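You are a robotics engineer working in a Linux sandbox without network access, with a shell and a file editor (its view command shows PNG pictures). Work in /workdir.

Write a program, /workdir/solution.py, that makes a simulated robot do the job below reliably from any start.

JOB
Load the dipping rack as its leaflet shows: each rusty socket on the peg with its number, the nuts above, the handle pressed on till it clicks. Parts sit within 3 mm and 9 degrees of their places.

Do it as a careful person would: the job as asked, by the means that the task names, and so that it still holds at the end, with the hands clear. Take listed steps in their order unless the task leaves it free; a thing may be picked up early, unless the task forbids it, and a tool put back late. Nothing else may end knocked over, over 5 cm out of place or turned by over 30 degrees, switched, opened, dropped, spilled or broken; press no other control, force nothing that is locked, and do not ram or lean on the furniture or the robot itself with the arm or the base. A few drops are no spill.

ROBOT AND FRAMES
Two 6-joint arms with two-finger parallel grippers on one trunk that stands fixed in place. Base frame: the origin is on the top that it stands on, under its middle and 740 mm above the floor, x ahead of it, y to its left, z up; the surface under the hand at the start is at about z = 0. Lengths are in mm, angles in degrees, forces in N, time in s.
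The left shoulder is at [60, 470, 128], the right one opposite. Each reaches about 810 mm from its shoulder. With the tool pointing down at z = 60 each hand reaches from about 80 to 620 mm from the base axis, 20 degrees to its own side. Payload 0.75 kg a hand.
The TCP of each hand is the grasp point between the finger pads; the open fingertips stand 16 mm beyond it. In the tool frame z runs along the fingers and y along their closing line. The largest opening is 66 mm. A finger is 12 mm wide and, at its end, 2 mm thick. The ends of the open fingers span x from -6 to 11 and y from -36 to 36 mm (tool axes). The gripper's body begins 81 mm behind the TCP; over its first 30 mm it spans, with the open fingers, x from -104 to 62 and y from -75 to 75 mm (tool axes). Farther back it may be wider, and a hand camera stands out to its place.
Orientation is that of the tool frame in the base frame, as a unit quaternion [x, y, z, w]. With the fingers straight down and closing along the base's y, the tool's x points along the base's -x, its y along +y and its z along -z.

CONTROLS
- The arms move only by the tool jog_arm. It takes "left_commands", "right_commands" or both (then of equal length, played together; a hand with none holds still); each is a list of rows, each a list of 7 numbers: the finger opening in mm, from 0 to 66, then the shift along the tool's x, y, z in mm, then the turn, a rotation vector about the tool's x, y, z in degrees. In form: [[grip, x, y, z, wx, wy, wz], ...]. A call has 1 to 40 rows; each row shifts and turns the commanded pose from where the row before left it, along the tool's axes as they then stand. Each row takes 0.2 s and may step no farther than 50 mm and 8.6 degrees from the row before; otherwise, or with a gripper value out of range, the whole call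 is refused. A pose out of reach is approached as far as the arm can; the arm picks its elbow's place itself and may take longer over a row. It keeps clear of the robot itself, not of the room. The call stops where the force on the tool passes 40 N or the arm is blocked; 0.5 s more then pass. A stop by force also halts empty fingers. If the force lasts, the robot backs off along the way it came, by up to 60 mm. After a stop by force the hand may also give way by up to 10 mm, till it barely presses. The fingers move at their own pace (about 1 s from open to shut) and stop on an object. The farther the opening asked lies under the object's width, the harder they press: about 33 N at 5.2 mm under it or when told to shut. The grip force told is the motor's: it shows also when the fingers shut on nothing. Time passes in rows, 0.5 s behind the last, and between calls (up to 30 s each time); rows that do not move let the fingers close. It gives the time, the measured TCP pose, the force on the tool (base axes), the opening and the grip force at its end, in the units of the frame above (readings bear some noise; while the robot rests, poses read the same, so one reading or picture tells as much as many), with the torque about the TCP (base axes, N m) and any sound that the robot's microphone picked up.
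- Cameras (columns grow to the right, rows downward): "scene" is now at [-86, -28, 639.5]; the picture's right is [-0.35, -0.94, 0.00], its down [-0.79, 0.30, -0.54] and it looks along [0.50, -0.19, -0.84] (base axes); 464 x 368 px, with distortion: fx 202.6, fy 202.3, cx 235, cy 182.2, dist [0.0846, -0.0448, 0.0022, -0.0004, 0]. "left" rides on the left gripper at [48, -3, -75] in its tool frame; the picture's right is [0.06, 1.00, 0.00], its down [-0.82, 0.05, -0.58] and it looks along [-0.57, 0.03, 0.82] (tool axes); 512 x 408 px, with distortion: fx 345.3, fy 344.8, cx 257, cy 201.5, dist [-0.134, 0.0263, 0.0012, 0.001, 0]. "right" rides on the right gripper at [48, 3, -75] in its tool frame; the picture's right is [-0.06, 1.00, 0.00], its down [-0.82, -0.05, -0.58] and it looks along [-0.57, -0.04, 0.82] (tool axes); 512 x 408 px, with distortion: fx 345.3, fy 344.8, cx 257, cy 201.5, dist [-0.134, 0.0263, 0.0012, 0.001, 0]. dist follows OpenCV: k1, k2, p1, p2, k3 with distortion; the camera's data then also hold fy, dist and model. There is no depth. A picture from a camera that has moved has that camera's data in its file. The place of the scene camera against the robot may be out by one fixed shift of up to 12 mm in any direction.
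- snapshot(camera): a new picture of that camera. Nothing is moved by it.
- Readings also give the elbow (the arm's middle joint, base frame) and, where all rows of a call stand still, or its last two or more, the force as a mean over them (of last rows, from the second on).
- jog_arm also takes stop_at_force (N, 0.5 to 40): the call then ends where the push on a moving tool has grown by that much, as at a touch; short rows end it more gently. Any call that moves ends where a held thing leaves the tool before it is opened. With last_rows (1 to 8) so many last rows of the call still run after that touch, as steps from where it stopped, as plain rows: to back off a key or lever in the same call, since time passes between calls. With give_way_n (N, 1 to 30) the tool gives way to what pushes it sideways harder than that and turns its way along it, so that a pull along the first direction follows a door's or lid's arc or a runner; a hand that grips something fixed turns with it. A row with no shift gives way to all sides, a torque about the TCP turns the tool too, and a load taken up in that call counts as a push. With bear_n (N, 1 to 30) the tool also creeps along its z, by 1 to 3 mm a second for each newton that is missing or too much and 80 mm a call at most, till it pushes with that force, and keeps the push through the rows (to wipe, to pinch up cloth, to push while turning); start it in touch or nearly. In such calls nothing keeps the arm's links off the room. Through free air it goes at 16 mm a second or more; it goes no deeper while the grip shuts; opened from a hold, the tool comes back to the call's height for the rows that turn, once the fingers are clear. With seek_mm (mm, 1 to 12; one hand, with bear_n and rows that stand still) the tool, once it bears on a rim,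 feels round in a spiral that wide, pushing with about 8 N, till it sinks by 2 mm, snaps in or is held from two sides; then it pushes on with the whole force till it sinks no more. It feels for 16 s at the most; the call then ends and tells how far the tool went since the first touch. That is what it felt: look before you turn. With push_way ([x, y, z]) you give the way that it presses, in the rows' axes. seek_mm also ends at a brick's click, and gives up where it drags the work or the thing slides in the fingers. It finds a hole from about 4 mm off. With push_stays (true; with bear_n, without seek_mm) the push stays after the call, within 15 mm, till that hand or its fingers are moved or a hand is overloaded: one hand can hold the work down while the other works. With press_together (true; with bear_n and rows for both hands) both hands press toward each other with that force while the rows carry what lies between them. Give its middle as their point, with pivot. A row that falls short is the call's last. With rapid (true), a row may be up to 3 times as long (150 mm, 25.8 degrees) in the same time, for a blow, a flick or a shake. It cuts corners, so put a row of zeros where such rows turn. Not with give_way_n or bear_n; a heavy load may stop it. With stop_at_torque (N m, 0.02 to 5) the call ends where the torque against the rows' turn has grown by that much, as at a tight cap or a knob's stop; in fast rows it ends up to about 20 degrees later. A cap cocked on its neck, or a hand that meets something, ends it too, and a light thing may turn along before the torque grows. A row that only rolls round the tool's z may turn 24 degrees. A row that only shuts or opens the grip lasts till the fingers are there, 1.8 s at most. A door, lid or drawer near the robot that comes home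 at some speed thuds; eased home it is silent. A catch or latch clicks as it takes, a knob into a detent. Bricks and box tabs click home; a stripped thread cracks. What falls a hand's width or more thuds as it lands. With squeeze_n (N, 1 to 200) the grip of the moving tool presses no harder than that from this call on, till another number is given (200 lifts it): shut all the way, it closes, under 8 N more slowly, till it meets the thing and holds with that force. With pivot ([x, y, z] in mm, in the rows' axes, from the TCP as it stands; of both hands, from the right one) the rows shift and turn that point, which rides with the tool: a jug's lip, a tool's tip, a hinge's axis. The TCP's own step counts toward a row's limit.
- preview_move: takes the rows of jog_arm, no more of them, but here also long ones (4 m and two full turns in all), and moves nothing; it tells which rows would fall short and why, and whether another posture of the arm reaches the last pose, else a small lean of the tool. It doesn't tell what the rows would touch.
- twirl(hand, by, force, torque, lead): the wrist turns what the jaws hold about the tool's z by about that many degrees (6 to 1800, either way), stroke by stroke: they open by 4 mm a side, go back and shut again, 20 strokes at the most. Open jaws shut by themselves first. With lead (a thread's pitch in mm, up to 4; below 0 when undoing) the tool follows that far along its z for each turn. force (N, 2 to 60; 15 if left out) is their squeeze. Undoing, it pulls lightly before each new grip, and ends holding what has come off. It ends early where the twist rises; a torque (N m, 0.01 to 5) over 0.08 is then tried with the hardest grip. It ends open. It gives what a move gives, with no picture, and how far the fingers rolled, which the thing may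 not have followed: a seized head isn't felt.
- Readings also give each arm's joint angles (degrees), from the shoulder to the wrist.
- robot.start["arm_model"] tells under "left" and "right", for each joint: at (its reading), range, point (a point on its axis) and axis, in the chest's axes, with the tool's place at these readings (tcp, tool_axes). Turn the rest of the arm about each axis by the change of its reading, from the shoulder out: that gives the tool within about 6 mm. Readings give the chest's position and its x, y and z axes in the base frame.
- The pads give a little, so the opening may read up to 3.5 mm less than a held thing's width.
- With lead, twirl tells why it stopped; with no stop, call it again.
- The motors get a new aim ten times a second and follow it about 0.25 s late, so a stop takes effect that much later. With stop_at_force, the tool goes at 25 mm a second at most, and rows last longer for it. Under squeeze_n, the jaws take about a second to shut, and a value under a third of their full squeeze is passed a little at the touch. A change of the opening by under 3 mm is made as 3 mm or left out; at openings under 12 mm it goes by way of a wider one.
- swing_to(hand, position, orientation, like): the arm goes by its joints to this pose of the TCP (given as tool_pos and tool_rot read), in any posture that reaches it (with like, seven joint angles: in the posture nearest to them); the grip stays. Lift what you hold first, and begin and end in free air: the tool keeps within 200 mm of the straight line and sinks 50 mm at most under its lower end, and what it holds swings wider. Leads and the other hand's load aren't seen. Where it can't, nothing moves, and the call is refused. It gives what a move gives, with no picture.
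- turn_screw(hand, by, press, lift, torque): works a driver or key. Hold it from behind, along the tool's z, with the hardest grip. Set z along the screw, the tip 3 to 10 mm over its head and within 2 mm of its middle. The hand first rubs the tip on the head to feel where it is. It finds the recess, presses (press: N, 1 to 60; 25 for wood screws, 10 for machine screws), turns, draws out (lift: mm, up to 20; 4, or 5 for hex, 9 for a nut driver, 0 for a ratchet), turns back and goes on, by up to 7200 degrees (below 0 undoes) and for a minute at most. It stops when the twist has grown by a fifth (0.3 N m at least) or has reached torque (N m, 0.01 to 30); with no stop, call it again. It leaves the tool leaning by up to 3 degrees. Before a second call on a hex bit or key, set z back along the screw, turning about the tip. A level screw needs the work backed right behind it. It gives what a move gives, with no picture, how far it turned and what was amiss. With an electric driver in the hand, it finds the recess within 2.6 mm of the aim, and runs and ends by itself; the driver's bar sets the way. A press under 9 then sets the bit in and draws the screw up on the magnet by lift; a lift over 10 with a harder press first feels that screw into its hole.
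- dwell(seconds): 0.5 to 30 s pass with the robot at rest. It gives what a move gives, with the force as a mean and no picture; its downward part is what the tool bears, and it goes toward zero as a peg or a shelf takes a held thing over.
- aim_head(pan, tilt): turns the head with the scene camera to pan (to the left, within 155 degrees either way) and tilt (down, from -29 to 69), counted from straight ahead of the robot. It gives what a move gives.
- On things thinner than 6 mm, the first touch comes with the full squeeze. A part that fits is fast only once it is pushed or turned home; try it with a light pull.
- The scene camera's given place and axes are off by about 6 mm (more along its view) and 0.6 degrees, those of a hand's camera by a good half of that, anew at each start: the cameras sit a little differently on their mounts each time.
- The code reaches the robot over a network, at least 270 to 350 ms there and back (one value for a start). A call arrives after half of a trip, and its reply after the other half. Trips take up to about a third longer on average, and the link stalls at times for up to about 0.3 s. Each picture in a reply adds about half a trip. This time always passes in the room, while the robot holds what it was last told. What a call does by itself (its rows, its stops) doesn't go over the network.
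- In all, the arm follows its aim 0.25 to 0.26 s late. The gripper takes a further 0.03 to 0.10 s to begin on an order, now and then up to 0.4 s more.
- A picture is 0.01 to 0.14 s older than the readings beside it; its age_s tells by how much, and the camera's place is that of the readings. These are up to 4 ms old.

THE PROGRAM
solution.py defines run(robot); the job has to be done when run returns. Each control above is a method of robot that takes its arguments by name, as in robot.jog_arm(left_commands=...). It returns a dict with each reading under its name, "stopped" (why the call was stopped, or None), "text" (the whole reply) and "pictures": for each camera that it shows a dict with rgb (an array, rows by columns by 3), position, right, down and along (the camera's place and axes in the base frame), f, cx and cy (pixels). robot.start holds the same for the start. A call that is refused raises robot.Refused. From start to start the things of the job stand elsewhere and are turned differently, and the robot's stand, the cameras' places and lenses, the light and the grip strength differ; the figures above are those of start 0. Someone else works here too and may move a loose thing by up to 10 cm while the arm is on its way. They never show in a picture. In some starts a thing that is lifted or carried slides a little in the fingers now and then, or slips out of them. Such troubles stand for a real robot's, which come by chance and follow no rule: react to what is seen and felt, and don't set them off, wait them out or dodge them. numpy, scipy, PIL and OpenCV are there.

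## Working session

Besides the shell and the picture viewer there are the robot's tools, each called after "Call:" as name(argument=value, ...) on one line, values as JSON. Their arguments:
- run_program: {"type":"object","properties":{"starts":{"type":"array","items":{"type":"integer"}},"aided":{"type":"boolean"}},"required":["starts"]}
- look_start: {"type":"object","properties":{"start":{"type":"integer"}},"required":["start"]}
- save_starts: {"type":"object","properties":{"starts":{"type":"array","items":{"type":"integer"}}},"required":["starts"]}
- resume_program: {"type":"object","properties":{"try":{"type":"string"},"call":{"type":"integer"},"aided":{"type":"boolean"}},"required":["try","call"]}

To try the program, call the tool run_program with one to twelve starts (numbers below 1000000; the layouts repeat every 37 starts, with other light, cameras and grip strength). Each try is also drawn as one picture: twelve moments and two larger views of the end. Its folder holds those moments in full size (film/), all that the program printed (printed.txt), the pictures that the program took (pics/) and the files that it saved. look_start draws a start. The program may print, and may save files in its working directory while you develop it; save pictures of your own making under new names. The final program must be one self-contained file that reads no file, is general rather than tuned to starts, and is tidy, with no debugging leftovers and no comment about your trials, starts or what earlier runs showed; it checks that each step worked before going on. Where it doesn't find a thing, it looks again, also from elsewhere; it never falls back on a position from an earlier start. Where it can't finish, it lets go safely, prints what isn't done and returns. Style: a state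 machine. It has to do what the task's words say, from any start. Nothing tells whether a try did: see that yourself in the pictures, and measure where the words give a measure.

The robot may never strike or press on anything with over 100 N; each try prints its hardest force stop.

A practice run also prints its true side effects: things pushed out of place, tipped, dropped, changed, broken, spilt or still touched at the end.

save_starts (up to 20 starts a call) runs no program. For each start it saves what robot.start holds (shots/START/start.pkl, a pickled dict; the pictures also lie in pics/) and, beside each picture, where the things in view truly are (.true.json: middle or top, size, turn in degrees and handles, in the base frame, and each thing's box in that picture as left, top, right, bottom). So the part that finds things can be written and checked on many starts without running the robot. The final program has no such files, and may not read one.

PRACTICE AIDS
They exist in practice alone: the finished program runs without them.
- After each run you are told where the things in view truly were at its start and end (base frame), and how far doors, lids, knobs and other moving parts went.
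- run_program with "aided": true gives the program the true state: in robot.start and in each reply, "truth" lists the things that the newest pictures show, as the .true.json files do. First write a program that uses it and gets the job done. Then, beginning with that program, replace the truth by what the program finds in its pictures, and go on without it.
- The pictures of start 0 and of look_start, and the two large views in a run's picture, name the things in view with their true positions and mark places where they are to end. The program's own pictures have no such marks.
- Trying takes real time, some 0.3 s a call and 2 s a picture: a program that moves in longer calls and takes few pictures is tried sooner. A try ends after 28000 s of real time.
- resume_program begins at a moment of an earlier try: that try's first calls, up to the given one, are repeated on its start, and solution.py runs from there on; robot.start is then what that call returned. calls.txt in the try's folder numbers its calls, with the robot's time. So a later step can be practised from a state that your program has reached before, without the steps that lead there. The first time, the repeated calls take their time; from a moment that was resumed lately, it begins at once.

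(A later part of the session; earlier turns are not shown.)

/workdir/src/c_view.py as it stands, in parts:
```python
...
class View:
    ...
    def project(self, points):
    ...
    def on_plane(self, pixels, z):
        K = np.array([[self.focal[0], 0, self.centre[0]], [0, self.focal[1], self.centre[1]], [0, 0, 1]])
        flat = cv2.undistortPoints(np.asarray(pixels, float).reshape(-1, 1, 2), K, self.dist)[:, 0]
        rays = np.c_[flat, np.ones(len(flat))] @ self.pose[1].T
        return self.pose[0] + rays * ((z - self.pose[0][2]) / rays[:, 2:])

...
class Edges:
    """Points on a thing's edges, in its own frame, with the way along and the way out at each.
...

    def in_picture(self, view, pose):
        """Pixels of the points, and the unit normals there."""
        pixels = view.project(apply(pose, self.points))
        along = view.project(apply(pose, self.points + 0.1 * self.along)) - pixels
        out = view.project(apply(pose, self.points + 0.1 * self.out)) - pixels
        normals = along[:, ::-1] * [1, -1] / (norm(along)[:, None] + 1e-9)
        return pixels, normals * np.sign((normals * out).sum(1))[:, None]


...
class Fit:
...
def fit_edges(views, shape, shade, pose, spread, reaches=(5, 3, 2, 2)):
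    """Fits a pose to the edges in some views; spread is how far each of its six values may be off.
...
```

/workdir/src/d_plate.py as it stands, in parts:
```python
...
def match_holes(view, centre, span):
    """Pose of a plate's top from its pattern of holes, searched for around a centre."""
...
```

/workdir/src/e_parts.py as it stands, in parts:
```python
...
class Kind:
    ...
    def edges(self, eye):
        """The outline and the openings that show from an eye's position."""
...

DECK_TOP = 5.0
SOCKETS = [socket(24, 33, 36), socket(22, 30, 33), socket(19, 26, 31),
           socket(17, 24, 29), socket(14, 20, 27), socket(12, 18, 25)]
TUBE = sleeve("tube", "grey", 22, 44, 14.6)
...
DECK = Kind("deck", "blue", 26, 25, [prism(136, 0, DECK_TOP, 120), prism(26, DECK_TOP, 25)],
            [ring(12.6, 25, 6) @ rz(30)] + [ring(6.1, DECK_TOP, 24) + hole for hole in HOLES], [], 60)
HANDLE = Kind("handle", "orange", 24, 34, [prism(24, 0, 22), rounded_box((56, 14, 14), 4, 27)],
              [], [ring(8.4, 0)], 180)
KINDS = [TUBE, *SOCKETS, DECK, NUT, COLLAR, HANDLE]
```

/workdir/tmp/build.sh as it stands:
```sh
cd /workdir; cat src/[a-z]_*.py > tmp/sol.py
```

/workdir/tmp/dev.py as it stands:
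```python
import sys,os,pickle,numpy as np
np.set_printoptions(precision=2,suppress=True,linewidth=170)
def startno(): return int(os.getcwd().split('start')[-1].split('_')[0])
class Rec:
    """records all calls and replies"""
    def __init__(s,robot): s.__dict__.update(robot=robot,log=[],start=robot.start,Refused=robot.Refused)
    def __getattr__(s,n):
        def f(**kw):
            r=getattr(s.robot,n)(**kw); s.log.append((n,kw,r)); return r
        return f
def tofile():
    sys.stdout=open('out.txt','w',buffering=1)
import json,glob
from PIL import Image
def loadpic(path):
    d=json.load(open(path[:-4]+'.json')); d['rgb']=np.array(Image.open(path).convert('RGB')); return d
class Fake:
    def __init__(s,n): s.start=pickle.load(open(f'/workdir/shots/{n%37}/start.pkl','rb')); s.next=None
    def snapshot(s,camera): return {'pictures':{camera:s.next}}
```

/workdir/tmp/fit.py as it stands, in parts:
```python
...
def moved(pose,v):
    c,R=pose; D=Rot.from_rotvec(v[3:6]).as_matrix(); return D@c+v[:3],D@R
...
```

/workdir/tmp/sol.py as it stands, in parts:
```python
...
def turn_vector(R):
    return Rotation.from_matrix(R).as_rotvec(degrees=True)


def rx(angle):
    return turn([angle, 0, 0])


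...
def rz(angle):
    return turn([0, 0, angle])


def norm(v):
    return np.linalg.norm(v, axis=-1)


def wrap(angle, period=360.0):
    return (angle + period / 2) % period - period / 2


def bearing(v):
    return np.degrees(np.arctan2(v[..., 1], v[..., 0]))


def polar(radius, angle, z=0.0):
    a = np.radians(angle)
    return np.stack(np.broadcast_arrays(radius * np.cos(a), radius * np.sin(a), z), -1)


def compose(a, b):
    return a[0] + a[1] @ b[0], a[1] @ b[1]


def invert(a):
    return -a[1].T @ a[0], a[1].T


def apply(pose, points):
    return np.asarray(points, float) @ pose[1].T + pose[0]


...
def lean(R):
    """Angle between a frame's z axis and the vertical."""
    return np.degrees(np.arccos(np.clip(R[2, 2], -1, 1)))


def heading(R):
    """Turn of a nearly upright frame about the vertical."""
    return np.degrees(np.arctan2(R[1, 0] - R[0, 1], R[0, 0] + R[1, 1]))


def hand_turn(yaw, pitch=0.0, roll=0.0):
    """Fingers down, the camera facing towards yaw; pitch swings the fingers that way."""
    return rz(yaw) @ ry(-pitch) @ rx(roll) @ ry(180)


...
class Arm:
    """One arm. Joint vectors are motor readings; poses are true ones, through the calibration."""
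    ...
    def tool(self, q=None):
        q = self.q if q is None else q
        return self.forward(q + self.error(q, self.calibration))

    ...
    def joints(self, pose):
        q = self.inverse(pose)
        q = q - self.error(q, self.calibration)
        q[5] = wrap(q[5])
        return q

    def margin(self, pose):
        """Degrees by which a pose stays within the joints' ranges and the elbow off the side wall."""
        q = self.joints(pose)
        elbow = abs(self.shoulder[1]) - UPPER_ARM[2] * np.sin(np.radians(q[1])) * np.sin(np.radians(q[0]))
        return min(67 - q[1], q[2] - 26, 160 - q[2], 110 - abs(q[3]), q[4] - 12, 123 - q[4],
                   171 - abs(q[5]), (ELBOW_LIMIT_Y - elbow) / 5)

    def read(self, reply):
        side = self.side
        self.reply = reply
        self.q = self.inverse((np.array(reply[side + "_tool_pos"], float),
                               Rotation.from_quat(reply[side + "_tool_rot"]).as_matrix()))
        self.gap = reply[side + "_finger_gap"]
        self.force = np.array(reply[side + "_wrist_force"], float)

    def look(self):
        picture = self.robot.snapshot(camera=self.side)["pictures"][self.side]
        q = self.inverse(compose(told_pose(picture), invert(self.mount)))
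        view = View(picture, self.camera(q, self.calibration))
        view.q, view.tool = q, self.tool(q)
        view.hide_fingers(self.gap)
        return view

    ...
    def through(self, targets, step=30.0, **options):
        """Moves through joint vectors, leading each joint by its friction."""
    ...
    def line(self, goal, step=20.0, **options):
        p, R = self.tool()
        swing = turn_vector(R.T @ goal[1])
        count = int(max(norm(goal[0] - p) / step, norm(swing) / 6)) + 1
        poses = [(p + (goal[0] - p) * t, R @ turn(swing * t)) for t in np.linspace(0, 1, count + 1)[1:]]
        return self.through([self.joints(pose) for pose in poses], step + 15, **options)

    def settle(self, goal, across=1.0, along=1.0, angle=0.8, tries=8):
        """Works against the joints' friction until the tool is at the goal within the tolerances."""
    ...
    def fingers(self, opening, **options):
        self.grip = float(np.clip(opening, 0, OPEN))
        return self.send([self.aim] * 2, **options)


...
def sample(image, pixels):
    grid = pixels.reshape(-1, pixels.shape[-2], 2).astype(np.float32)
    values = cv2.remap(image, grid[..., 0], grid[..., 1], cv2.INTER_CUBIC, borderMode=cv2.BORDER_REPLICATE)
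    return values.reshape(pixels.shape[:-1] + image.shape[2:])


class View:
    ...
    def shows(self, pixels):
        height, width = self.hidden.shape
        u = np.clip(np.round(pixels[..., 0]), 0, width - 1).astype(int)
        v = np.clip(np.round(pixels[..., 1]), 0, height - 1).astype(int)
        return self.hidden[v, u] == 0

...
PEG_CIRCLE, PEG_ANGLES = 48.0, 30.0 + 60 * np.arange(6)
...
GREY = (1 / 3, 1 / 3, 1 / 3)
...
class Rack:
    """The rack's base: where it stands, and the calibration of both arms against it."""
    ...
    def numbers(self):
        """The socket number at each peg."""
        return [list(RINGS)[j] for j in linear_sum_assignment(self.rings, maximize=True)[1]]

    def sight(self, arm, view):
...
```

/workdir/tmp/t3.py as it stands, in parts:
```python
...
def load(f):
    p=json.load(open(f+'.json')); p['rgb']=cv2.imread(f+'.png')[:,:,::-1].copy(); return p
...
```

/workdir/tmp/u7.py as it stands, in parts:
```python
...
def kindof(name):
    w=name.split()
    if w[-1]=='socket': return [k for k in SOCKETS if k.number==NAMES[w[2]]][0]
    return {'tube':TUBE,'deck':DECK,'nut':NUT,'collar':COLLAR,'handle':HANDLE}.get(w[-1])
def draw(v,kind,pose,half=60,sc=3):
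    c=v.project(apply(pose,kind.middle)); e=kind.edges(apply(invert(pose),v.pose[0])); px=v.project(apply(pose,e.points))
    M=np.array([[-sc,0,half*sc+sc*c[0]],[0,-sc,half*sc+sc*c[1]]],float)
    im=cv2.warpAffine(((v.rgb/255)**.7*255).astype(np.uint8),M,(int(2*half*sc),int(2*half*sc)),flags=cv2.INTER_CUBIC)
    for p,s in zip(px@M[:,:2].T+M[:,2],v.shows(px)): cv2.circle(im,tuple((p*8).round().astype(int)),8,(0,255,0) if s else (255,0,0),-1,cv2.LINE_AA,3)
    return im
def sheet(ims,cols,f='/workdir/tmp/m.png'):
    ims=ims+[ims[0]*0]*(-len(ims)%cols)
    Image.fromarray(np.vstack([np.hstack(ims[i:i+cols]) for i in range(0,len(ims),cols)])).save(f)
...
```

View /workdir/tmp/m.png

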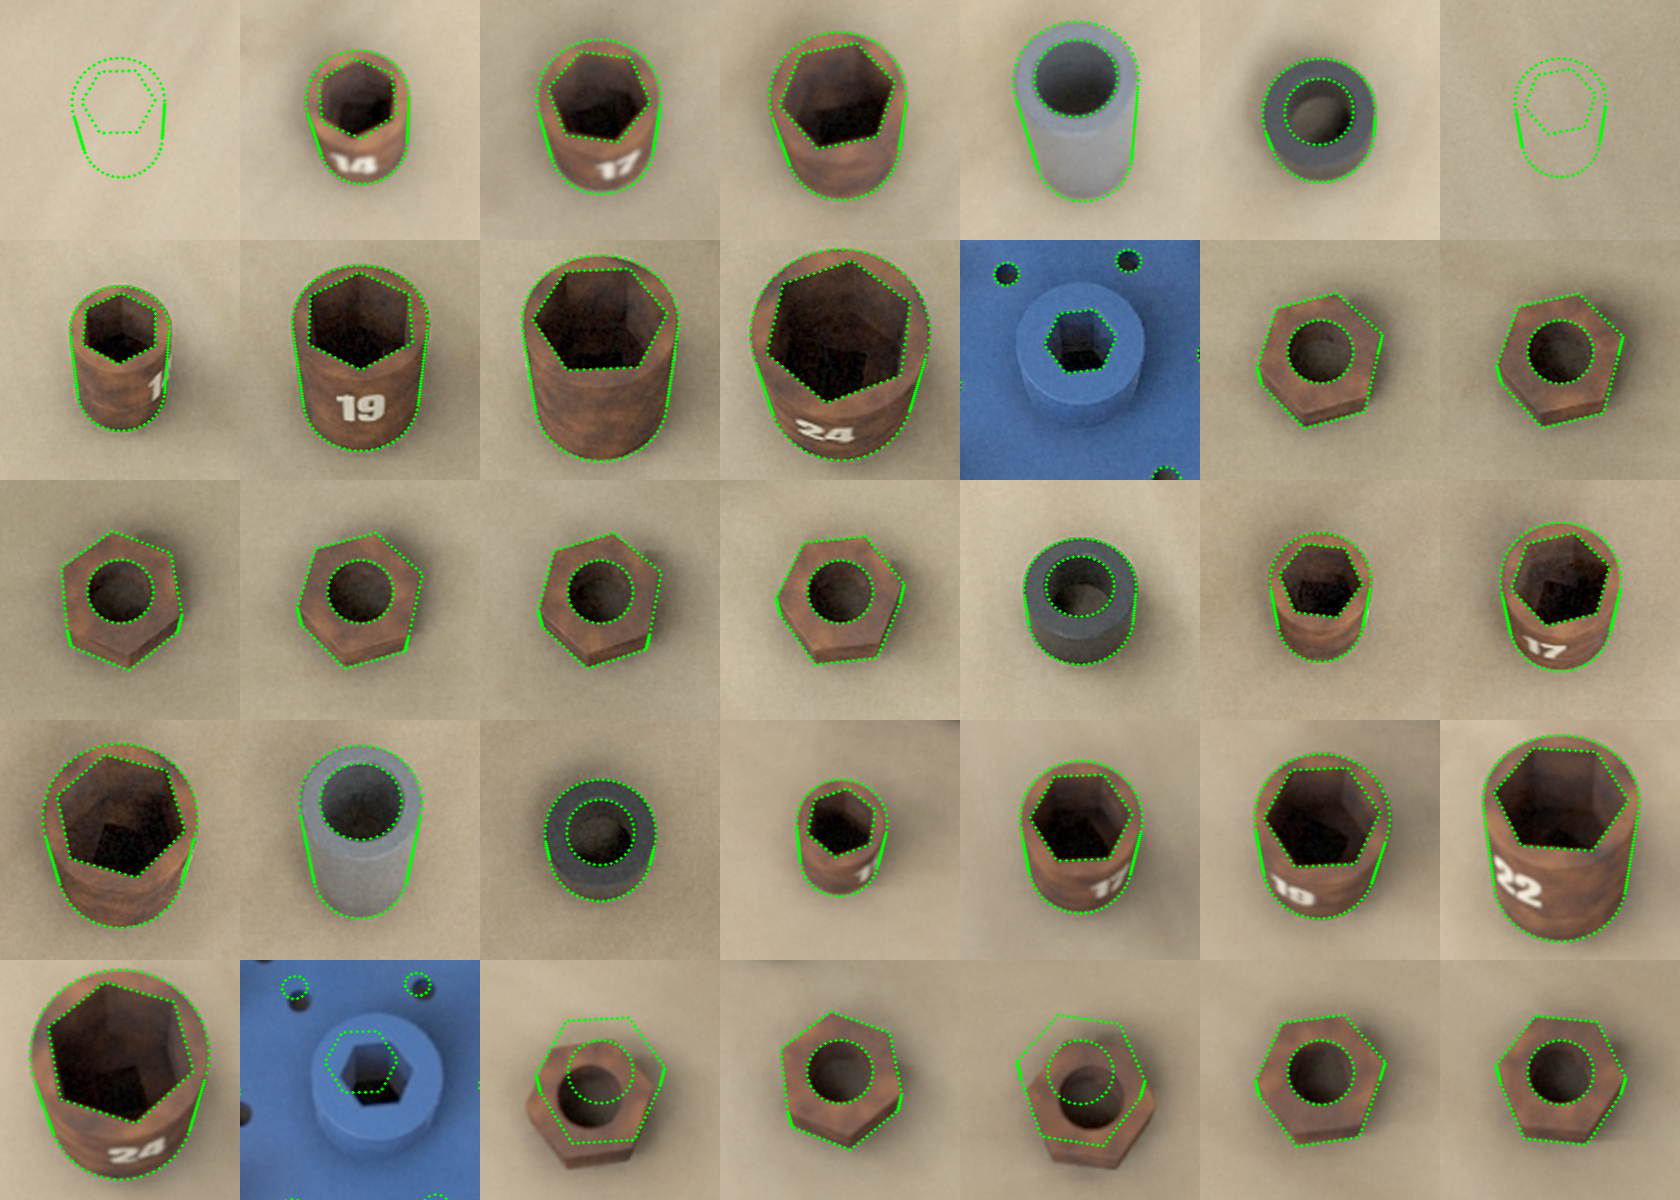

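```bash
cd /workdir && sed -i 's/^FINGER_OUTLINE = .*/FINGER_OUTLINE = np.array([[-1.3, 0.3, 17.3], [8.6, 0.3, 17.3], [-45, 11.5, -73], [11.3, 49, -43], [-25, 60, -60]])/' src/c_view.py && cat > src/f_spot.py <<'E'
# ---------------------------------------------------------------- finding parts in a picture

TONES = {"table": (0, 0, 0), "shade": (0.02, -0.02, -0.6), "white": (-0.13, 0.22, 0.15),
         "rust": (0.26, -0.01, -1.1), "grey": (-0.15, 0.26, -0.6), "black": (-0.09, 0.18, -1.35),
         "orange": (0.52, -0.55, -0.4), "blue": (-0.59, 0.75, -0.6)}
BLOBS = {"rust": ("rust",), "grey": ("grey", "black"), "black": ("grey", "black"),
         "orange": ("orange",), "blue": ("blue",)}
ON_TABLE = (8, 8, 1, 0.2, 0.2, 15)


def tones(view):
    """Redness, blueness and brightness of each pixel, as logarithms."""
    return np.log(cv2.GaussianBlur(view.rgb, (0, 0), 1) + 8) @ np.float32([[1, 0, 0], [-1, -1, 1], [0, 1, 0]])


def colour_names(view, tint):
    """The name of each pixel's colour, judged against the table's tint."""
    values = tones(view)
    table = (norm(values[..., :2] - tint) < 0.08) & (view.hidden == 0)
    values -= np.float32([*tint, np.median(values[table, 2]) if table.sum() > 500 else np.log(150)])
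    distances = [norm((values - np.float32(tone)) * np.float32([1, 1, 0.3])) for tone in TONES.values()]
    return np.where(view.hidden == 0, np.array(list(TONES))[np.argmin(distances, 0)], "hidden")


def resting_turns(kind):
    """The ways in which a part can lie on the table."""
    upright = [rz(yaw) for yaw in np.arange(0, kind.period or 1, 10)]
    if kind is DECK:
        return upright
    lying = rx(HANDLE_LEAN if kind is HANDLE else 90)
    return upright + [rz(yaw) @ lying for yaw in range(0, 360 if kind.number or kind is HANDLE else 180, 10)]


def rested(kind, R, middle):
    """Pose of a part that rests on the table, turned by R, under its middle."""
    return np.r_[(middle - R @ kind.middle)[:2], -(kind.points @ R[2]).min()], R


def hull_of(pixels):
    return cv2.convexHull(pixels.astype(np.float32))


def hull_centre(hull):
    moments = cv2.moments(hull)
    return np.array([moments["m10"], moments["m01"]]) / max(moments["m00"], 1e-6)


def overlap(view, kind, R, blob):
    """How well the part, turned by R and put where the blob is, covers it; and that pose."""
    height = kind.middle @ R[2] - (kind.points @ R[2]).min()
    middle = target = view.on_plane(hull_centre(blob), height)[0]
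    for _ in range(2):
        pose = rested(kind, R, middle)
        hull = hull_of(view.project(apply(pose, kind.points)))
        middle = middle + target - view.on_plane(hull_centre(hull), height)[0]
    shared = cv2.intersectConvexConvex(hull, blob)[0]
    return shared / (cv2.contourArea(hull) + cv2.contourArea(blob) - shared), pose


def fit_resting(view, kind, pose, reaches=(4, 3, 2, 2)):
    """Fits a part that rests on the table to the edges round a first guess."""
    stand = (pose[0] * [1, 1, 0], np.eye(3))
    within = compose(invert(stand), pose)
    fit = fit_edges([view], lambda eye: kind.edges(apply(invert(within), eye)).moved(within),
                    GREY, stand, ON_TABLE, reaches)
    return Fit(compose(fit.pose, within), fit.match, fit.seen)


def spot_deck(view, blob):
    top = match_holes(view, view.on_plane(hull_centre(blob), DECK_TOP)[0], 40)
    if top is None:
        return []
    return [(DECK, fit_resting(view, DECK, (top[0] * [1, 1, 0], rz(heading(top[1]))), (6, 4, 3, 2, 2)))]


def spot_small(view, colour, blob):
    guesses = []
    for kind in (k for k in KINDS if k.colour == colour):
        turns = resting_turns(kind)
        if overlap(view, kind, turns[0], blob)[0] < 0.35:
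            continue
        covers = [overlap(view, kind, R, blob) for R in turns]
        for upright in (True, False):
            cover, pose = max((c for c in covers if (lean(c[1][1]) < 45) == upright), key=lambda c: c[0])
            guesses.append((cover, kind, pose))
    best = max([cover for cover, _, _ in guesses], default=0)
    fits = []
    for cover, kind, pose in guesses:
        if cover > max(0.62, best - 0.14):
            twists = (0, 15, 30, 45) if kind.number and lean(pose[1]) < 45 else (0,)
            fits += [(kind, fit_resting(view, kind, (pose[0], pose[1] @ rz(twist)))) for twist in twists]
    return fits


def spot(view, tint, near=None, within=np.inf):
    """The parts that a picture shows resting on the table, as pairs of kind and fit."""
    names = colour_names(view, tint)
    found = []
    for colour, members in BLOBS.items():
        mask = cv2.morphologyEx(np.isin(names, members).astype(np.uint8), cv2.MORPH_OPEN, np.ones((3, 3)))
        mask = cv2.morphologyEx(mask, cv2.MORPH_CLOSE, np.ones((5, 5)))
        for outline in cv2.findContours(mask, cv2.RETR_EXTERNAL, cv2.CHAIN_APPROX_SIMPLE)[0]:
            blob = hull_of(outline[:, 0])
            if cv2.contourArea(blob) < 120:
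                continue
            place = view.on_plane(hull_centre(blob), 10)[0]
            distance = (place - view.pose[0]) @ view.pose[1][:, 2]
            if not 30 < distance < 420 or near is not None and norm((place - near)[:2]) > within:
                continue
            fits = spot_deck(view, blob) if colour == "blue" else spot_small(view, colour, blob)
            found += [(kind, fit) for kind, fit in fits if fit.seen > (0.45 if kind is DECK else 0.8)]
    found.sort(key=lambda item: -item[1].match)
    kept = []
    for kind, fit in found:
        middle = apply(fit.pose, kind.middle)
        if fit.match > 0.55 and all(norm((middle - apply(f.pose, k.middle))[:2]) > 17 for k, f in kept):
            kept.append((kind, fit))
    return kept


E
python3 - <<'E'
s=open('/workdir/src/c_view.py').read()
s=s.replace('''    def in_picture(self''','''    def moved(self, pose):
        return Edges(apply(pose, self.points), self.along @ pose[1].T, self.out @ pose[1].T, self.sense)

    def in_picture(self''')
open('/workdir/src/c_view.py','w').write(s)
s=open('/workdir/src/e_parts.py').read()
s=s.replace("DECK_TOP = 5.0\n","DECK_TOP = 5.0\nHANDLE_LEAN = 103.0\n")
open('/workdir/src/e_parts.py','w').write(s)
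E
bash tmp/build.sh; cd tmp; cat > u9.py <<'E'
from u7 import *
import time
ims=[]
for n in (0,3):
    V,rp=pickle.load(open(f'/workdir/runs/009_start{n}/views.pkl','rb'))
    T=[t for t in json.load(open(f'/workdir/shots/{n}/pics/000_scene.true.json'))['things']]
    tint={s:np.median([np.median(tones(v)[v.hidden==0],0)[:2] for v in V if v.side==s],0) for s in ('left','right')}
    for v in V[:-5]:
        t0=time.time(); F=spot(v,tint[v.side]); out=[]
        for k,f in F:
            m=apply(f.pose,k.middle); t=min(T,key=lambda t:norm((m-t['centre'])[:2])); d=norm((m-t['centre'])[:2])
            bad=kindof(t['name']) is not k or d>9 or abs(lean(f.pose[1])-t['tilt'])>5
            out.append(f"{'!!' if bad else ''}{k.name}:{f.match:.2f}/{d:.0f}")
            if bad or k is HANDLE: ims.append(draw(v,k,f.pose,60 if k is not HANDLE else 80,3 if k is not HANDLE else 2.25))
        print(n,v.truth['name'].split()[-2:],round(time.time()-t0,1),*out)
sheet(ims,4)
E
python3 u9.py
```

```text
0 ['twelve', 'socket'] 0.4 nut:0.93/7 !!socket 12:0.91/49 nut:0.77/7
0 ['fourteen', 'socket'] 0.8 socket 19:0.94/6 !!socket 12:0.93/48 socket 14:0.89/5 !!socket 22:0.65/7
0 ['seventeen', 'socket'] 0.5 socket 17:0.95/7
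0 ['nineteen', 'socket'] 0.5 socket 22:0.97/7 nut:0.95/7 socket 19:0.91/4
0 ['grey', 'tube'] 0.5 !!socket 12:0.89/49 tube:0.84/6 !!socket 19:0.55/12
0 ['black', 'collar'] 0.3 collar:0.90/5 !!socket 24:0.61/6
0 ['lifting', 'handle'] 0.6 tube:0.96/8 socket 17:0.86/9 socket 19:0.82/6 handle:0.75/7 !!socket 17:0.62/3
0 ['twelve', 'socket'] 0.3 socket 14:0.95/2 handle:0.81/3
0 ['fourteen', 'socket'] 0.4 !!socket 12:0.93/52 socket 14:0.91/3 handle:0.86/3
0 ['nineteen', 'socket'] 0.6 tube:0.97/2 socket 19:0.96/2 socket 17:0.90/3 !!socket 12:0.61/56
0 ['twenty-two', 'socket'] 0.6 socket 22:0.97/2 !!socket 12:0.66/199 !!collar:0.58/153
0 ['twenty-four', 'socket'] 0.6 collar:0.99/4 socket 24:0.95/1 !!socket 12:0.93/52 !!socket 12:0.68/3 !!nut:0.68/4
0 ['peg', 'deck'] 0.2 deck:0.97/2
0 ['rusty', 'nut'] 0.5 nut:0.97/3 nut:0.97/3 nut:0.97/2 nut:0.91/2
0 ['rusty', 'nut'] 0.4 deck:0.91/3 nut:0.91/2
0 ['rusty', 'nut'] 0.4 nut:0.97/3 nut:0.96/2 nut:0.95/3
0 ['rusty', 'nut'] 0.2 nut:0.90/2
0 ['rusty', 'nut'] 0.5 nut:0.94/2 !!socket 17:0.55/6
0 ['rusty', 'nut'] 0.5 nut:0.97/3 nut:0.96/1 !!nut:0.79/14 !!nut:0.72/50 !!socket 14:0.69/6
0 ['black', 'collar'] 0.2 socket 14:0.92/3 collar:0.88/2
3 ['fourteen', 'socket'] 0.7 collar:0.99/4 socket 14:0.93/1 socket 22:0.90/5 handle:0.86/3
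3 ['seventeen', 'socket'] 0.6 nut:0.97/6 socket 17:0.96/2 !!socket 12:0.66/8
3 ['twenty-two', 'socket'] 0.5 socket 22:0.93/2 socket 19:0.90/4 handle:0.78/1 !!socket 12:0.74/9
3 ['grey', 'tube'] 0.3 socket 22:0.96/3 tube:0.85/1
3 ['black', 'collar'] 0.3 collar:0.92/2 !!socket 12:0.58/182
3 ['lifting', 'handle'] 0.7 socket 19:0.91/4 handle:0.83/2 !!socket 19:0.65/2 !!collar:0.63/175
3 ['twelve', 'socket'] 0.2 socket 12:0.91/5
3 ['seventeen', 'socket'] 0.4 tube:0.97/2 socket 17:0.94/1 socket 14:0.90/2
3 ['nineteen', 'socket'] 0.4 socket 19:0.92/5 !!socket 12:0.68/171
3 ['twenty-two', 'socket'] 0.3 collar:0.98/3 socket 22:0.97/3 handle:0.82/3
3 ['twenty-four', 'socket'] 0.5 socket 24:0.96/3 socket 17:0.88/3
3 ['peg', 'deck'] 0.2 deck:0.92/8
3 ['rusty', 'nut'] 0.4 nut:0.98/3 nut:0.97/3 nut:0.91/5
3 ['rusty', 'nut'] 0.6 socket 24:0.98/3 nut:0.96/4 !!socket 17:0.67/4
3 ['rusty', 'nut'] 0.4 nut:0.92/7 deck:0.89/6
3 ['rusty', 'nut'] 0.6 nut:0.93/5 socket 12:0.86/3
3 ['rusty', 'nut'] 0.7 nut:0.93/4 socket 12:0.86/3 socket 19:0.86/4
```

View /workdir/tmp/m.png

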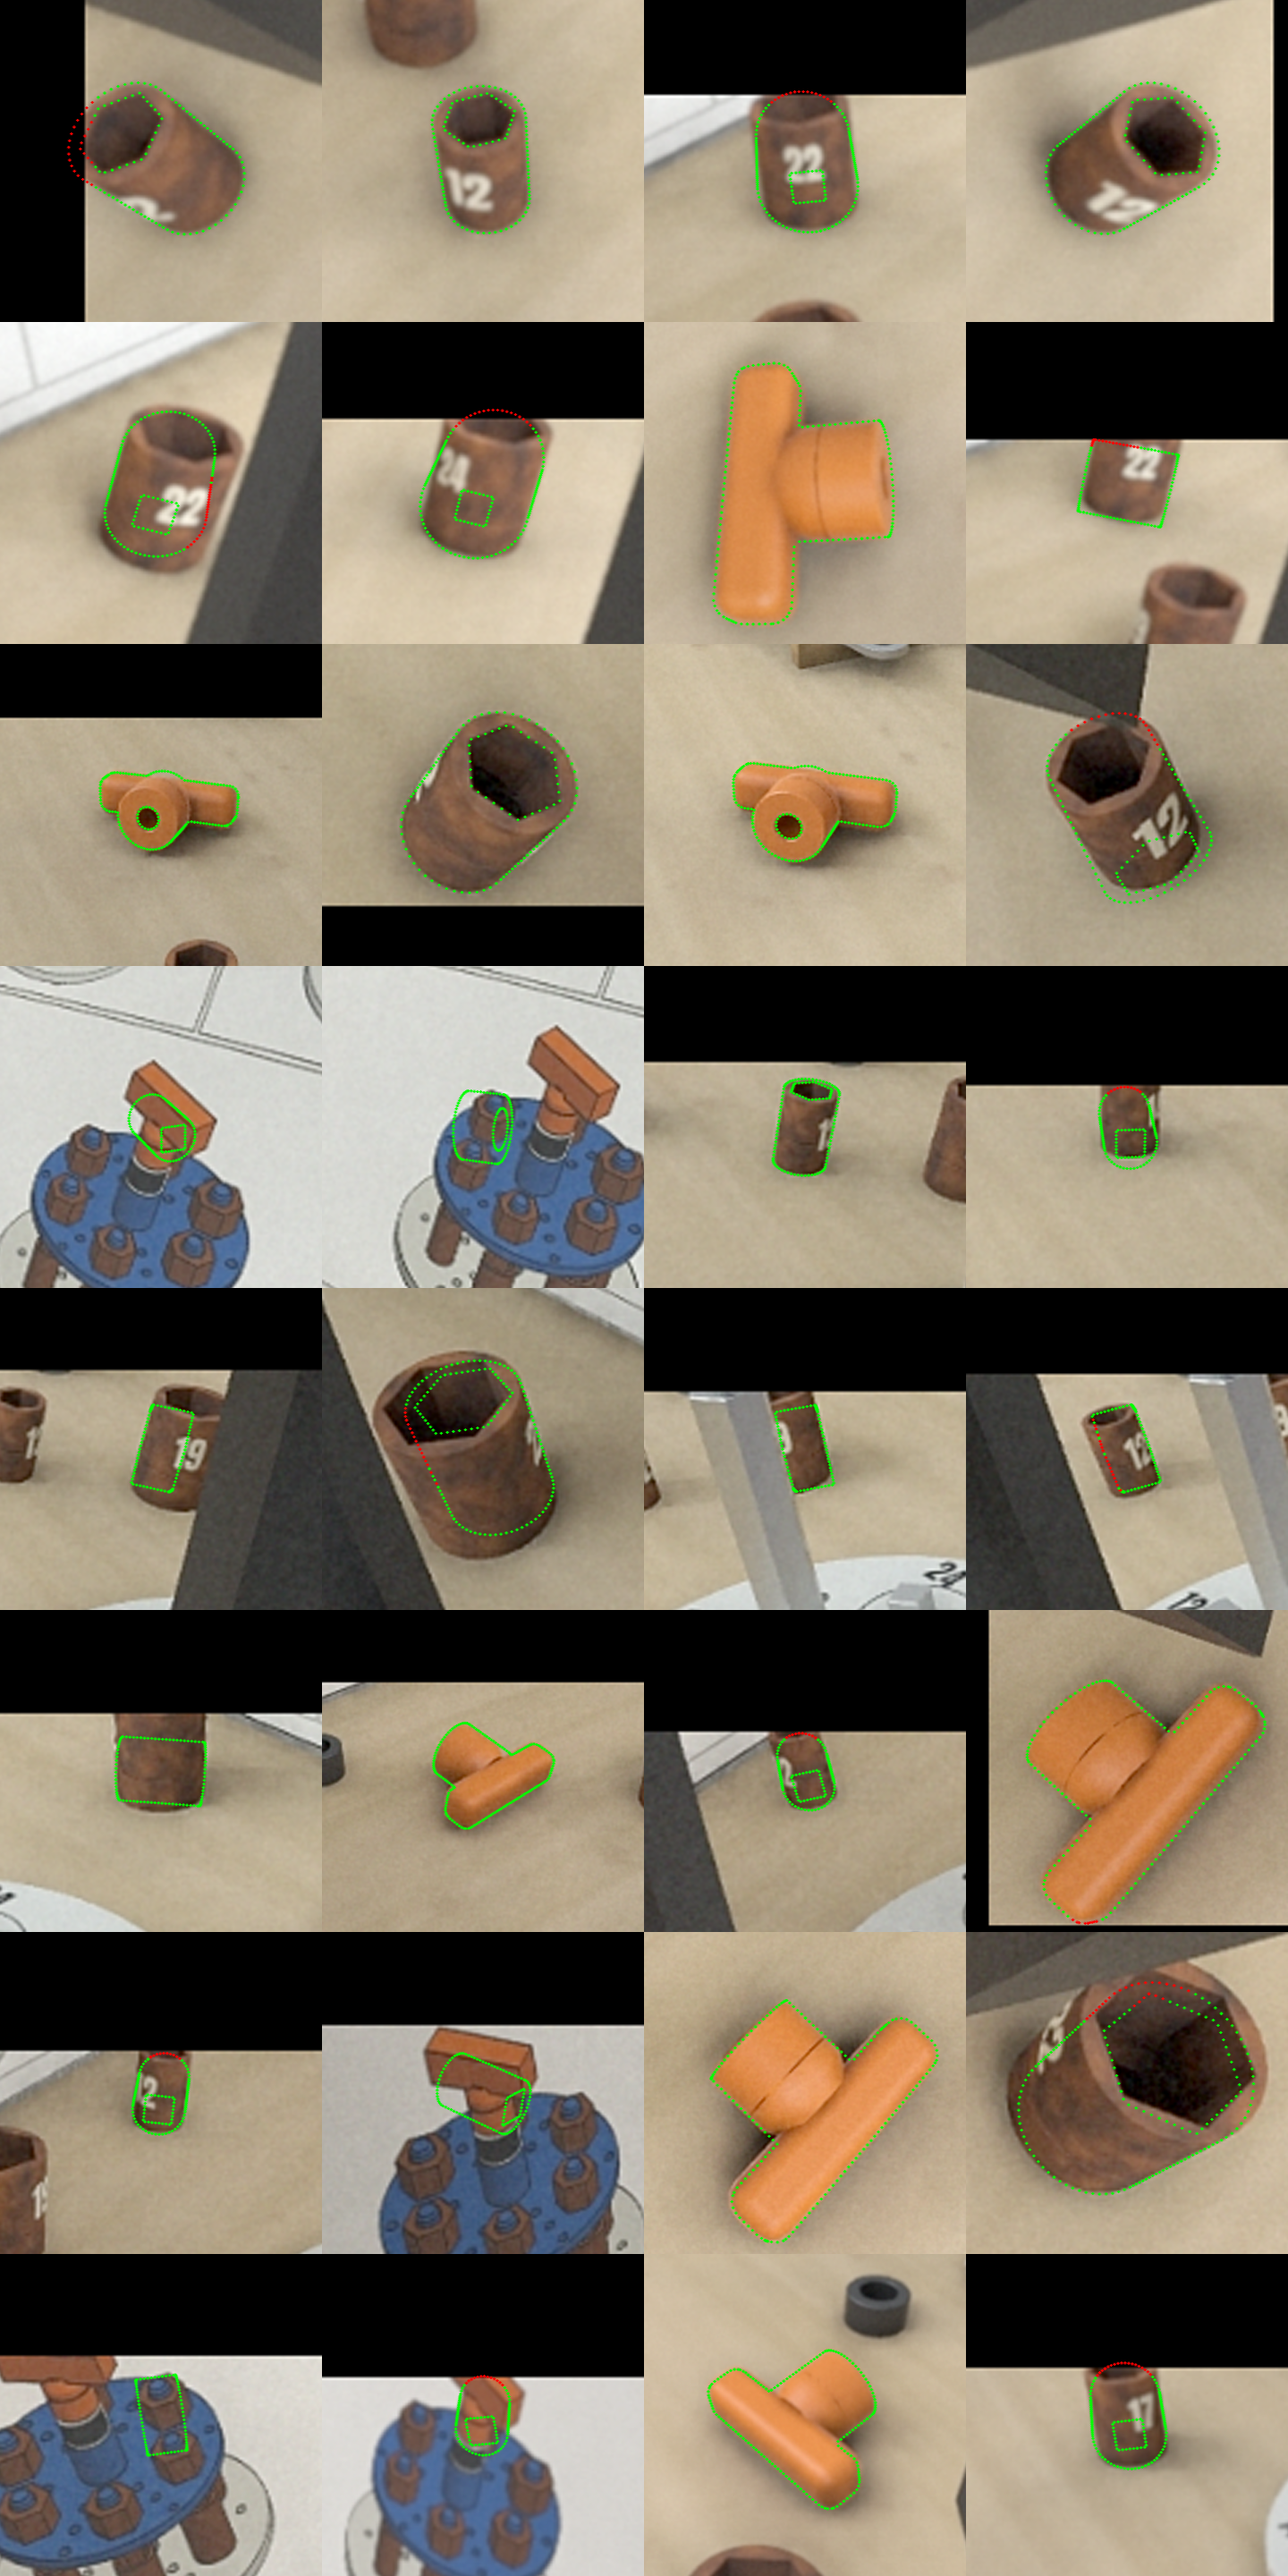

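```bash
cd /workdir && python3 - <<'E'
s=open('src/f_spot.py').read()
s=s.replace('''            place = view.on_plane(hull_centre(blob), 10)[0]
''','''            if colour != "blue" and not stands_free(names, blob):
                continue
            place = view.on_plane(hull_centre(blob), 10)[0]
''')
s=s.replace('''def spot(view''','''def stands_free(names, blob):
    """Whether a blob is wholly in view and has table round much of it."""
    inside = cv2.fillConvexPoly(np.zeros(names.shape, np.uint8), blob.astype(np.int32), 1)
    border = cv2.dilate(inside, np.ones((5, 5))) > 0
    around = names[(cv2.dilate(inside, np.ones((15, 15))) > 0) & ~border]
    return "hidden" not in names[border] and np.isin(around, ("table", "shade")).mean() > 0.3


def spot(view''')
s=s.replace("fit.match > 0.55","fit.match > 0.68")
open('src/f_spot.py','w').write(s)
E
bash tmp/build.sh
cat >> tmp/dev.py <<'E'
def strip(log): return [(n,kw,{k:v for k,v in r.items() if k!='pictures'}) for n,kw,r in log]
E
cat > tmp/ex.py <<'E'
from dev import *
from sol import *
from u7 import kindof
def go(a,pose): return a.through([a.joints(pose)],45)
def begin(robot,left=False):
    L,R=Arm(robot,'left'),Arm(robot,'right')
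    B=np.array([*pickle.load(open('/workdir/tmp/bases.pkl','rb'))[startno()%37],0.])
    rack=Rack([L,R],B)
    def lookat(Q,d,t=None): return ((rack.pose[0] if t is None else t)-Q@(np.array([-.57,0,.82])*d+[48,0,-75]),Q)
    go(L,(np.array([330,380,220.]),hand_turn(-20)))
    T=[]
    for y,p,r,d in [(50,-15,0,260),(0,0,8,300),(-50,-15,-8,240),(-95,-5,0,300),(20,-10,-10,250),(80,5,10,330),(130,-15,-8,240),(200,-15,0,250),(100,-10,0,240)]:
        pose=lookat(hand_turn(y,p,r),d)
        if R.margin(pose)<0: continue
        go(R,pose); v=R.look(); rack.sight(R,v)
        px=v.project(rack.pose[0]*[1,1,0]+polar(105,np.arange(0,360,3.))); T.append(sample(tones(v),px[None])[0][v.shows(px)])
    R.tint=np.median(np.concatenate(T),0)[:2]
    print('rack',rack.pose[0],heading(rack.pose[1]),R.calibration,R.tint)
    return L,R,rack
def label_angle(v,k,pose):
    az=np.arange(0,360,3.); eye=apply(invert(pose),v.pose[0])
    P=np.stack([polar(k.width/2,az,z) for z in np.linspace(.25,.75,12)*k.height]); 
    vis=((eye-P[6])*polar(1,az)).sum(1)/norm((eye-P[6])[:,:2])>.25
    c=sample(v.rgb,v.project(apply(pose,P)))[...,2]; w=(c>np.median(c[:,vis])*1.5+25).mean(0)*vis
    z=(w*np.exp(2j*np.radians(az))).sum()
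    return np.degrees(np.angle(z))/2,w.sum()
def F(a): return f"F{a.force} gap {a.gap} gf {a.reply[a.side+'_grip_force']} stop {a.reply['stopped']} t {a.reply['clock']}"
E
cat > solution.py <<'E'
import sys; sys.path.insert(0,'/workdir/tmp')
from ex import *
def run(robot):
    tofile(); robot=Rec(robot); V=[]
    L,R,rack=begin(robot); a=R
    try:
      for t in sorted(robot.start['truth'],key=lambda t:-t['size'][0]):
        k=kindof(t['name']); c=np.array(t['centre'])*[1,1,0]
        if not k or not k.number or norm((c-a.shoulder)[:2])>585: continue
        az=bearing(c-a.shoulder)
        p,Q=a.tool(); a.line((np.r_[p[:2],max(p[2],140)],Q))
        a.grip=66.; Q=hand_turn(az); a.line((c+[0,0,140],a.tool()[1])) if 0 else go(a,(c+[0,0,140],Q)); a.line((c+[0,0,80],Q)); v=a.look()
        S=[f for kk,f in spot(v,a.tint,c,20) if kk is k]
        if not S: print('lost',k.name); continue
        P=S[0].pose; d=wrap(heading(P[1])-t['yaw'],60); P=(P[0],rz(t['yaw']+d)); print('==',k.name,P[0],d,S[0].match)
        ang=PEG_ANGLES[rack.numbers().index(k.number)]; G=compose(rack.pose,(polar(48,ang),rz(ang)))
        yi=ang+180 if ang!=30 else 195
        yaw=az+wrap(yi-heading(G[1])+heading(P[1])-az,90); Q=hand_turn(yaw)
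        grasp=(P[0]+[0,0,16+12]-Q@[3,0,0],Q)
        a.grip=k.width+16; a.line((grasp[0]+[0,0,35],Q)); a.settle((grasp[0]+[0,0,35],Q),1,2,1); a.line(grasp,10); a.settle(grasp,1,1,1); print('at grasp',a.tool()[0]-grasp[0],F(a))
        v=a.look(); V.append(('pre',k,v,P)); H0=compose(invert(a.tool()),P)
        a.fingers(0); print('shut',a.tool()[0]-grasp[0],F(a))
        v=a.look(); V.append(('shut',k,v,P))
        a.line((grasp[0]+[0,0,60],Q)); print('lift',F(a))
        def inhand(H,tag):
            v=a.look(); v.hidden[3:-3,3:-3]=0
            f=fit_edges([v],k.edges,GREY,compose(v.tool,H),[2,2,1,2,2,4],(8,5,3,2,2)); V.append((tag,k,v,f.pose))
            H1=compose(invert(v.tool),f.pose); print(' inhand',tag,H1[0],turn_vector(H1[1]@H0[1].T),round(f.match,2)); return H1
        print(' H0',H0[0]); H=inhand(H0,'lift')
        a.line((grasp[0]+[0,0,130],Q))
        opts=[compose(compose(G,(np.zeros(3),rz(90*i))),invert(H)) for i in range(4)]
        i=int(np.argmin([abs(wrap(bearing(-o[1][:,0])-yi)) for o in opts])); G=compose(G,(np.zeros(3),rz(90*i)))
        def at(z): return compose((G[0]+[0,0,z],G[1]),invert(H))
        def rel(): 
            p,Rr=compose(a.tool(),H); return np.r_[p-G[0],turn_vector(Rr@G[1].T)]
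        go(a,at(120)); a.line(at(40)); H=inhand(H,'over'); a.line(at(14)); print('settle',a.settle(at(14),.4,1,.5),rel(),F(a))
        for z in (11,9,7,5,3):
            a.through([a.joints(at(z))]); print(' z',z,rel(),F(a))
            if rel()[2]>z+3: break
        H=inhand(H,'touch')
        if rel()[2]>8:
            r=robot.jog_arm(right_commands=[[0,0,0,0,0,0,0]]*3,bear_n=8,seek_mm=3); a.read(r); print(r['text'][:700]); print(' seek',rel(),F(a)); 
            H=inhand(H,'seek'); print(rel())
            for j in range(2):
                r=robot.jog_arm(right_commands=[[0,0,0,0,0,0,0]]*3); a.read(r); print(' rest',rel(),F(a))
            a.aim=a.q.copy()
        else:
            a.through([a.joints(at(-2))]); print(' down',rel(),F(a))
        a.fingers(k.width+6); print('open',rel(),F(a)); V.append(('open',k,a.look(),G))
        a.line(at(60)); print('up',rel(),F(a)); a.fingers(66); V.append(('up',k,a.look(),G))
    finally:
        pickle.dump([(t,k.name,v,p) for t,k,v,p in V],open('views.pkl','wb')); pickle.dump(strip(robot.log),open('log.pkl','wb'))
E
python3 - <<'E'
import json,numpy as np
for n in range(37):
    T=json.load(open(f'/workdir/shots/{n}/pics/000_scene.true.json'))['things']
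    print(n,[ (t['name'].split()[-2][:9] if 'socket' in t['name'] else t['name'].split()[-1]) for t in T if ('socket' in t['name'] or 'tube' in t['name'] or 'handle' in t['name']) and np.hypot(t['centre'][0]-60,t['centre'][1]+470)<585],end='; ')
E
```

```text
0 ['twelve', 'twenty-fo']; 1 ['twelve', 'fourteen', 'twenty-tw', 'twenty-fo', 'handle']; 2 ['fourteen', 'nineteen', 'tube']; 3 ['twelve', 'seventeen', 'nineteen', 'twenty-fo']; 4 ['twelve', 'fourteen', 'tube']; 5 ['twelve', 'seventeen', 'tube']; 6 ['twelve', 'fourteen', 'seventeen', 'nineteen', 'twenty-tw', 'twenty-fo', 'tube']; 7 ['fourteen', 'nineteen', 'twenty-fo', 'tube']; 8 ['twelve', 'fourteen', 'seventeen', 'twenty-tw', 'twenty-fo', 'tube', 'handle']; 9 ['twelve', 'fourteen', 'seventeen', 'twenty-tw']; 10 ['fourteen', 'handle']; 11 ['nineteen', 'tube', 'handle']; 12 ['fourteen', 'twenty-tw', 'tube']; 13 ['fourteen', 'nineteen', 'twenty-fo', 'tube', 'handle']; 14 ['twelve', 'seventeen', 'handle']; 15 ['twenty-fo', 'tube']; 16 ['nineteen', 'twenty-fo', 'tube']; 17 ['fourteen', 'nineteen', 'twenty-fo', 'handle']; 18 ['twelve', 'twenty-tw', 'twenty-fo']; 19 ['twelve', 'tube']; 20 ['twelve', 'nineteen', 'twenty-fo', 'tube', 'handle']; 21 ['twelve', 'fourteen', 'seventeen', 'twenty-tw']; 22 ['fourteen', 'twenty-tw', 'twenty-fo']; 23 ['twelve', 'seventeen', 'tube']; 24 ['twelve', 'seventeen', 'nineteen', 'tube']; 25 ['nineteen', 'twenty-tw', 'handle']; 26 ['twelve', 'fourteen', 'tube', 'handle']; 27 ['twelve', 'fourteen', 'nineteen']; 28 ['twelve', 'tube']; 29 ['twelve', 'fourteen', 'nineteen', 'handle']; 30 ['twelve', 'fourteen', 'handle']; 31 ['fourteen', 'nineteen', 'twenty-tw', 'handle']; 32 ['twelve', 'fourteen', 'seventeen', 'twenty-tw']; 33 ['twelve', 'fourteen', 'twenty-tw', 'twenty-fo']; 34 ['seventeen', 'twenty-tw',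 'handle']; 35 ['twelve', 'fourteen', 'tube']; 36 ['fourteen', 'tube']; 
```

Call:
run_program(starts=[3], aided=true)

```text
start 3: the program ran to its end; ended at 256 s after 190 calls; force stops 0; side effects: none; picture: runs/010_start3/film.png
truly, at the start (base frame, mm): rusty size twelve socket middle [482.0, -170.0, 13.0], turned 172.0 degrees; rusty size fourteen socket middle [243.0, 283.0, 14.0], turned 131.0 degrees; rusty size seventeen socket middle [240.0, 24.0, 15.0], turned 10.0 degrees; rusty size nineteen socket middle [474.0, -75.0, 16.0], turned -76.0 degrees; rusty size twenty-two socket middle [348.0, 70.0, 17.0], turned 114.0 degrees; rusty size twenty-four socket middle [180.0, -182.0, 18.0], turned -13.0 degrees; long grey tube middle [254.0, 148.0, 22.0], turned 161.0 degrees; blue peg deck middle [515.0, -355.0, 13.0], turned -163.0 degrees; big rusty nut middle [82.0, -286.0, 7.0], turned 98.0 degrees; big rusty nut middle [207.0, -373.0, 7.0], turned -141.0 degrees; big rusty nut middle [172.0, -237.0, 7.0], turned 40.0 degrees; big rusty nut middle [278.0, -483.0, 7.0], turned -13.0 degrees; big rusty nut middle [388.0, -283.0, 7.0], turned -147.0 degrees; big rusty nut middle [314.0, -253.0, 7.0], turned 32.0 degrees; short black collar middle [466.0, 170.0, 7.0], turned 96.0 degrees; orange lifting handle middle [403.0, 129.0, 12.0], turned -84.0 degrees
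truly, at the end (base frame, mm): rusty size twelve socket middle [320.0, -52.0, 24.0], turned 92.0 degrees; rusty size fourteen socket middle [243.0, 283.0, 14.0], turned 131.0 degrees; rusty size seventeen socket middle [279.0, -124.0, 26.0], turned -60.0 degrees; rusty size nineteen socket middle [320.0, -148.0, 27.0], turned -1.0 degrees; rusty size twenty-two socket middle [348.0, 70.0, 17.0], turned 114.0 degrees; rusty size twenty-four socket middle [362.0, -76.0, 29.0], turned 120.0 degrees; long grey tube middle [254.0, 148.0, 22.0], turned 161.0 degrees; blue peg deck middle [515.0, -355.0, 13.0], turned -163.0 degrees; big rusty nut middle [82.0, -286.0, 7.0], turned 98.0 degrees; big rusty nut middle [207.0, -373.0, 7.0], turned -141.0 degrees; big rusty nut middle [172.0, -237.0, 7.0], turned 40.0 degrees; big rusty nut middle [278.0, -483.0, 7.0], turned -13.0 degrees; big rusty nut middle [388.0, -283.0, 7.0], turned -147.0 degrees; big rusty nut middle [314.0, -253.0, 7.0], turned 32.0 degrees; short black collar middle [466.0, 170.0, 7.0], turned 96.0 degrees; orange lifting handle middle [403.0, 129.0, 12.0], turned -84.0 degrees
```

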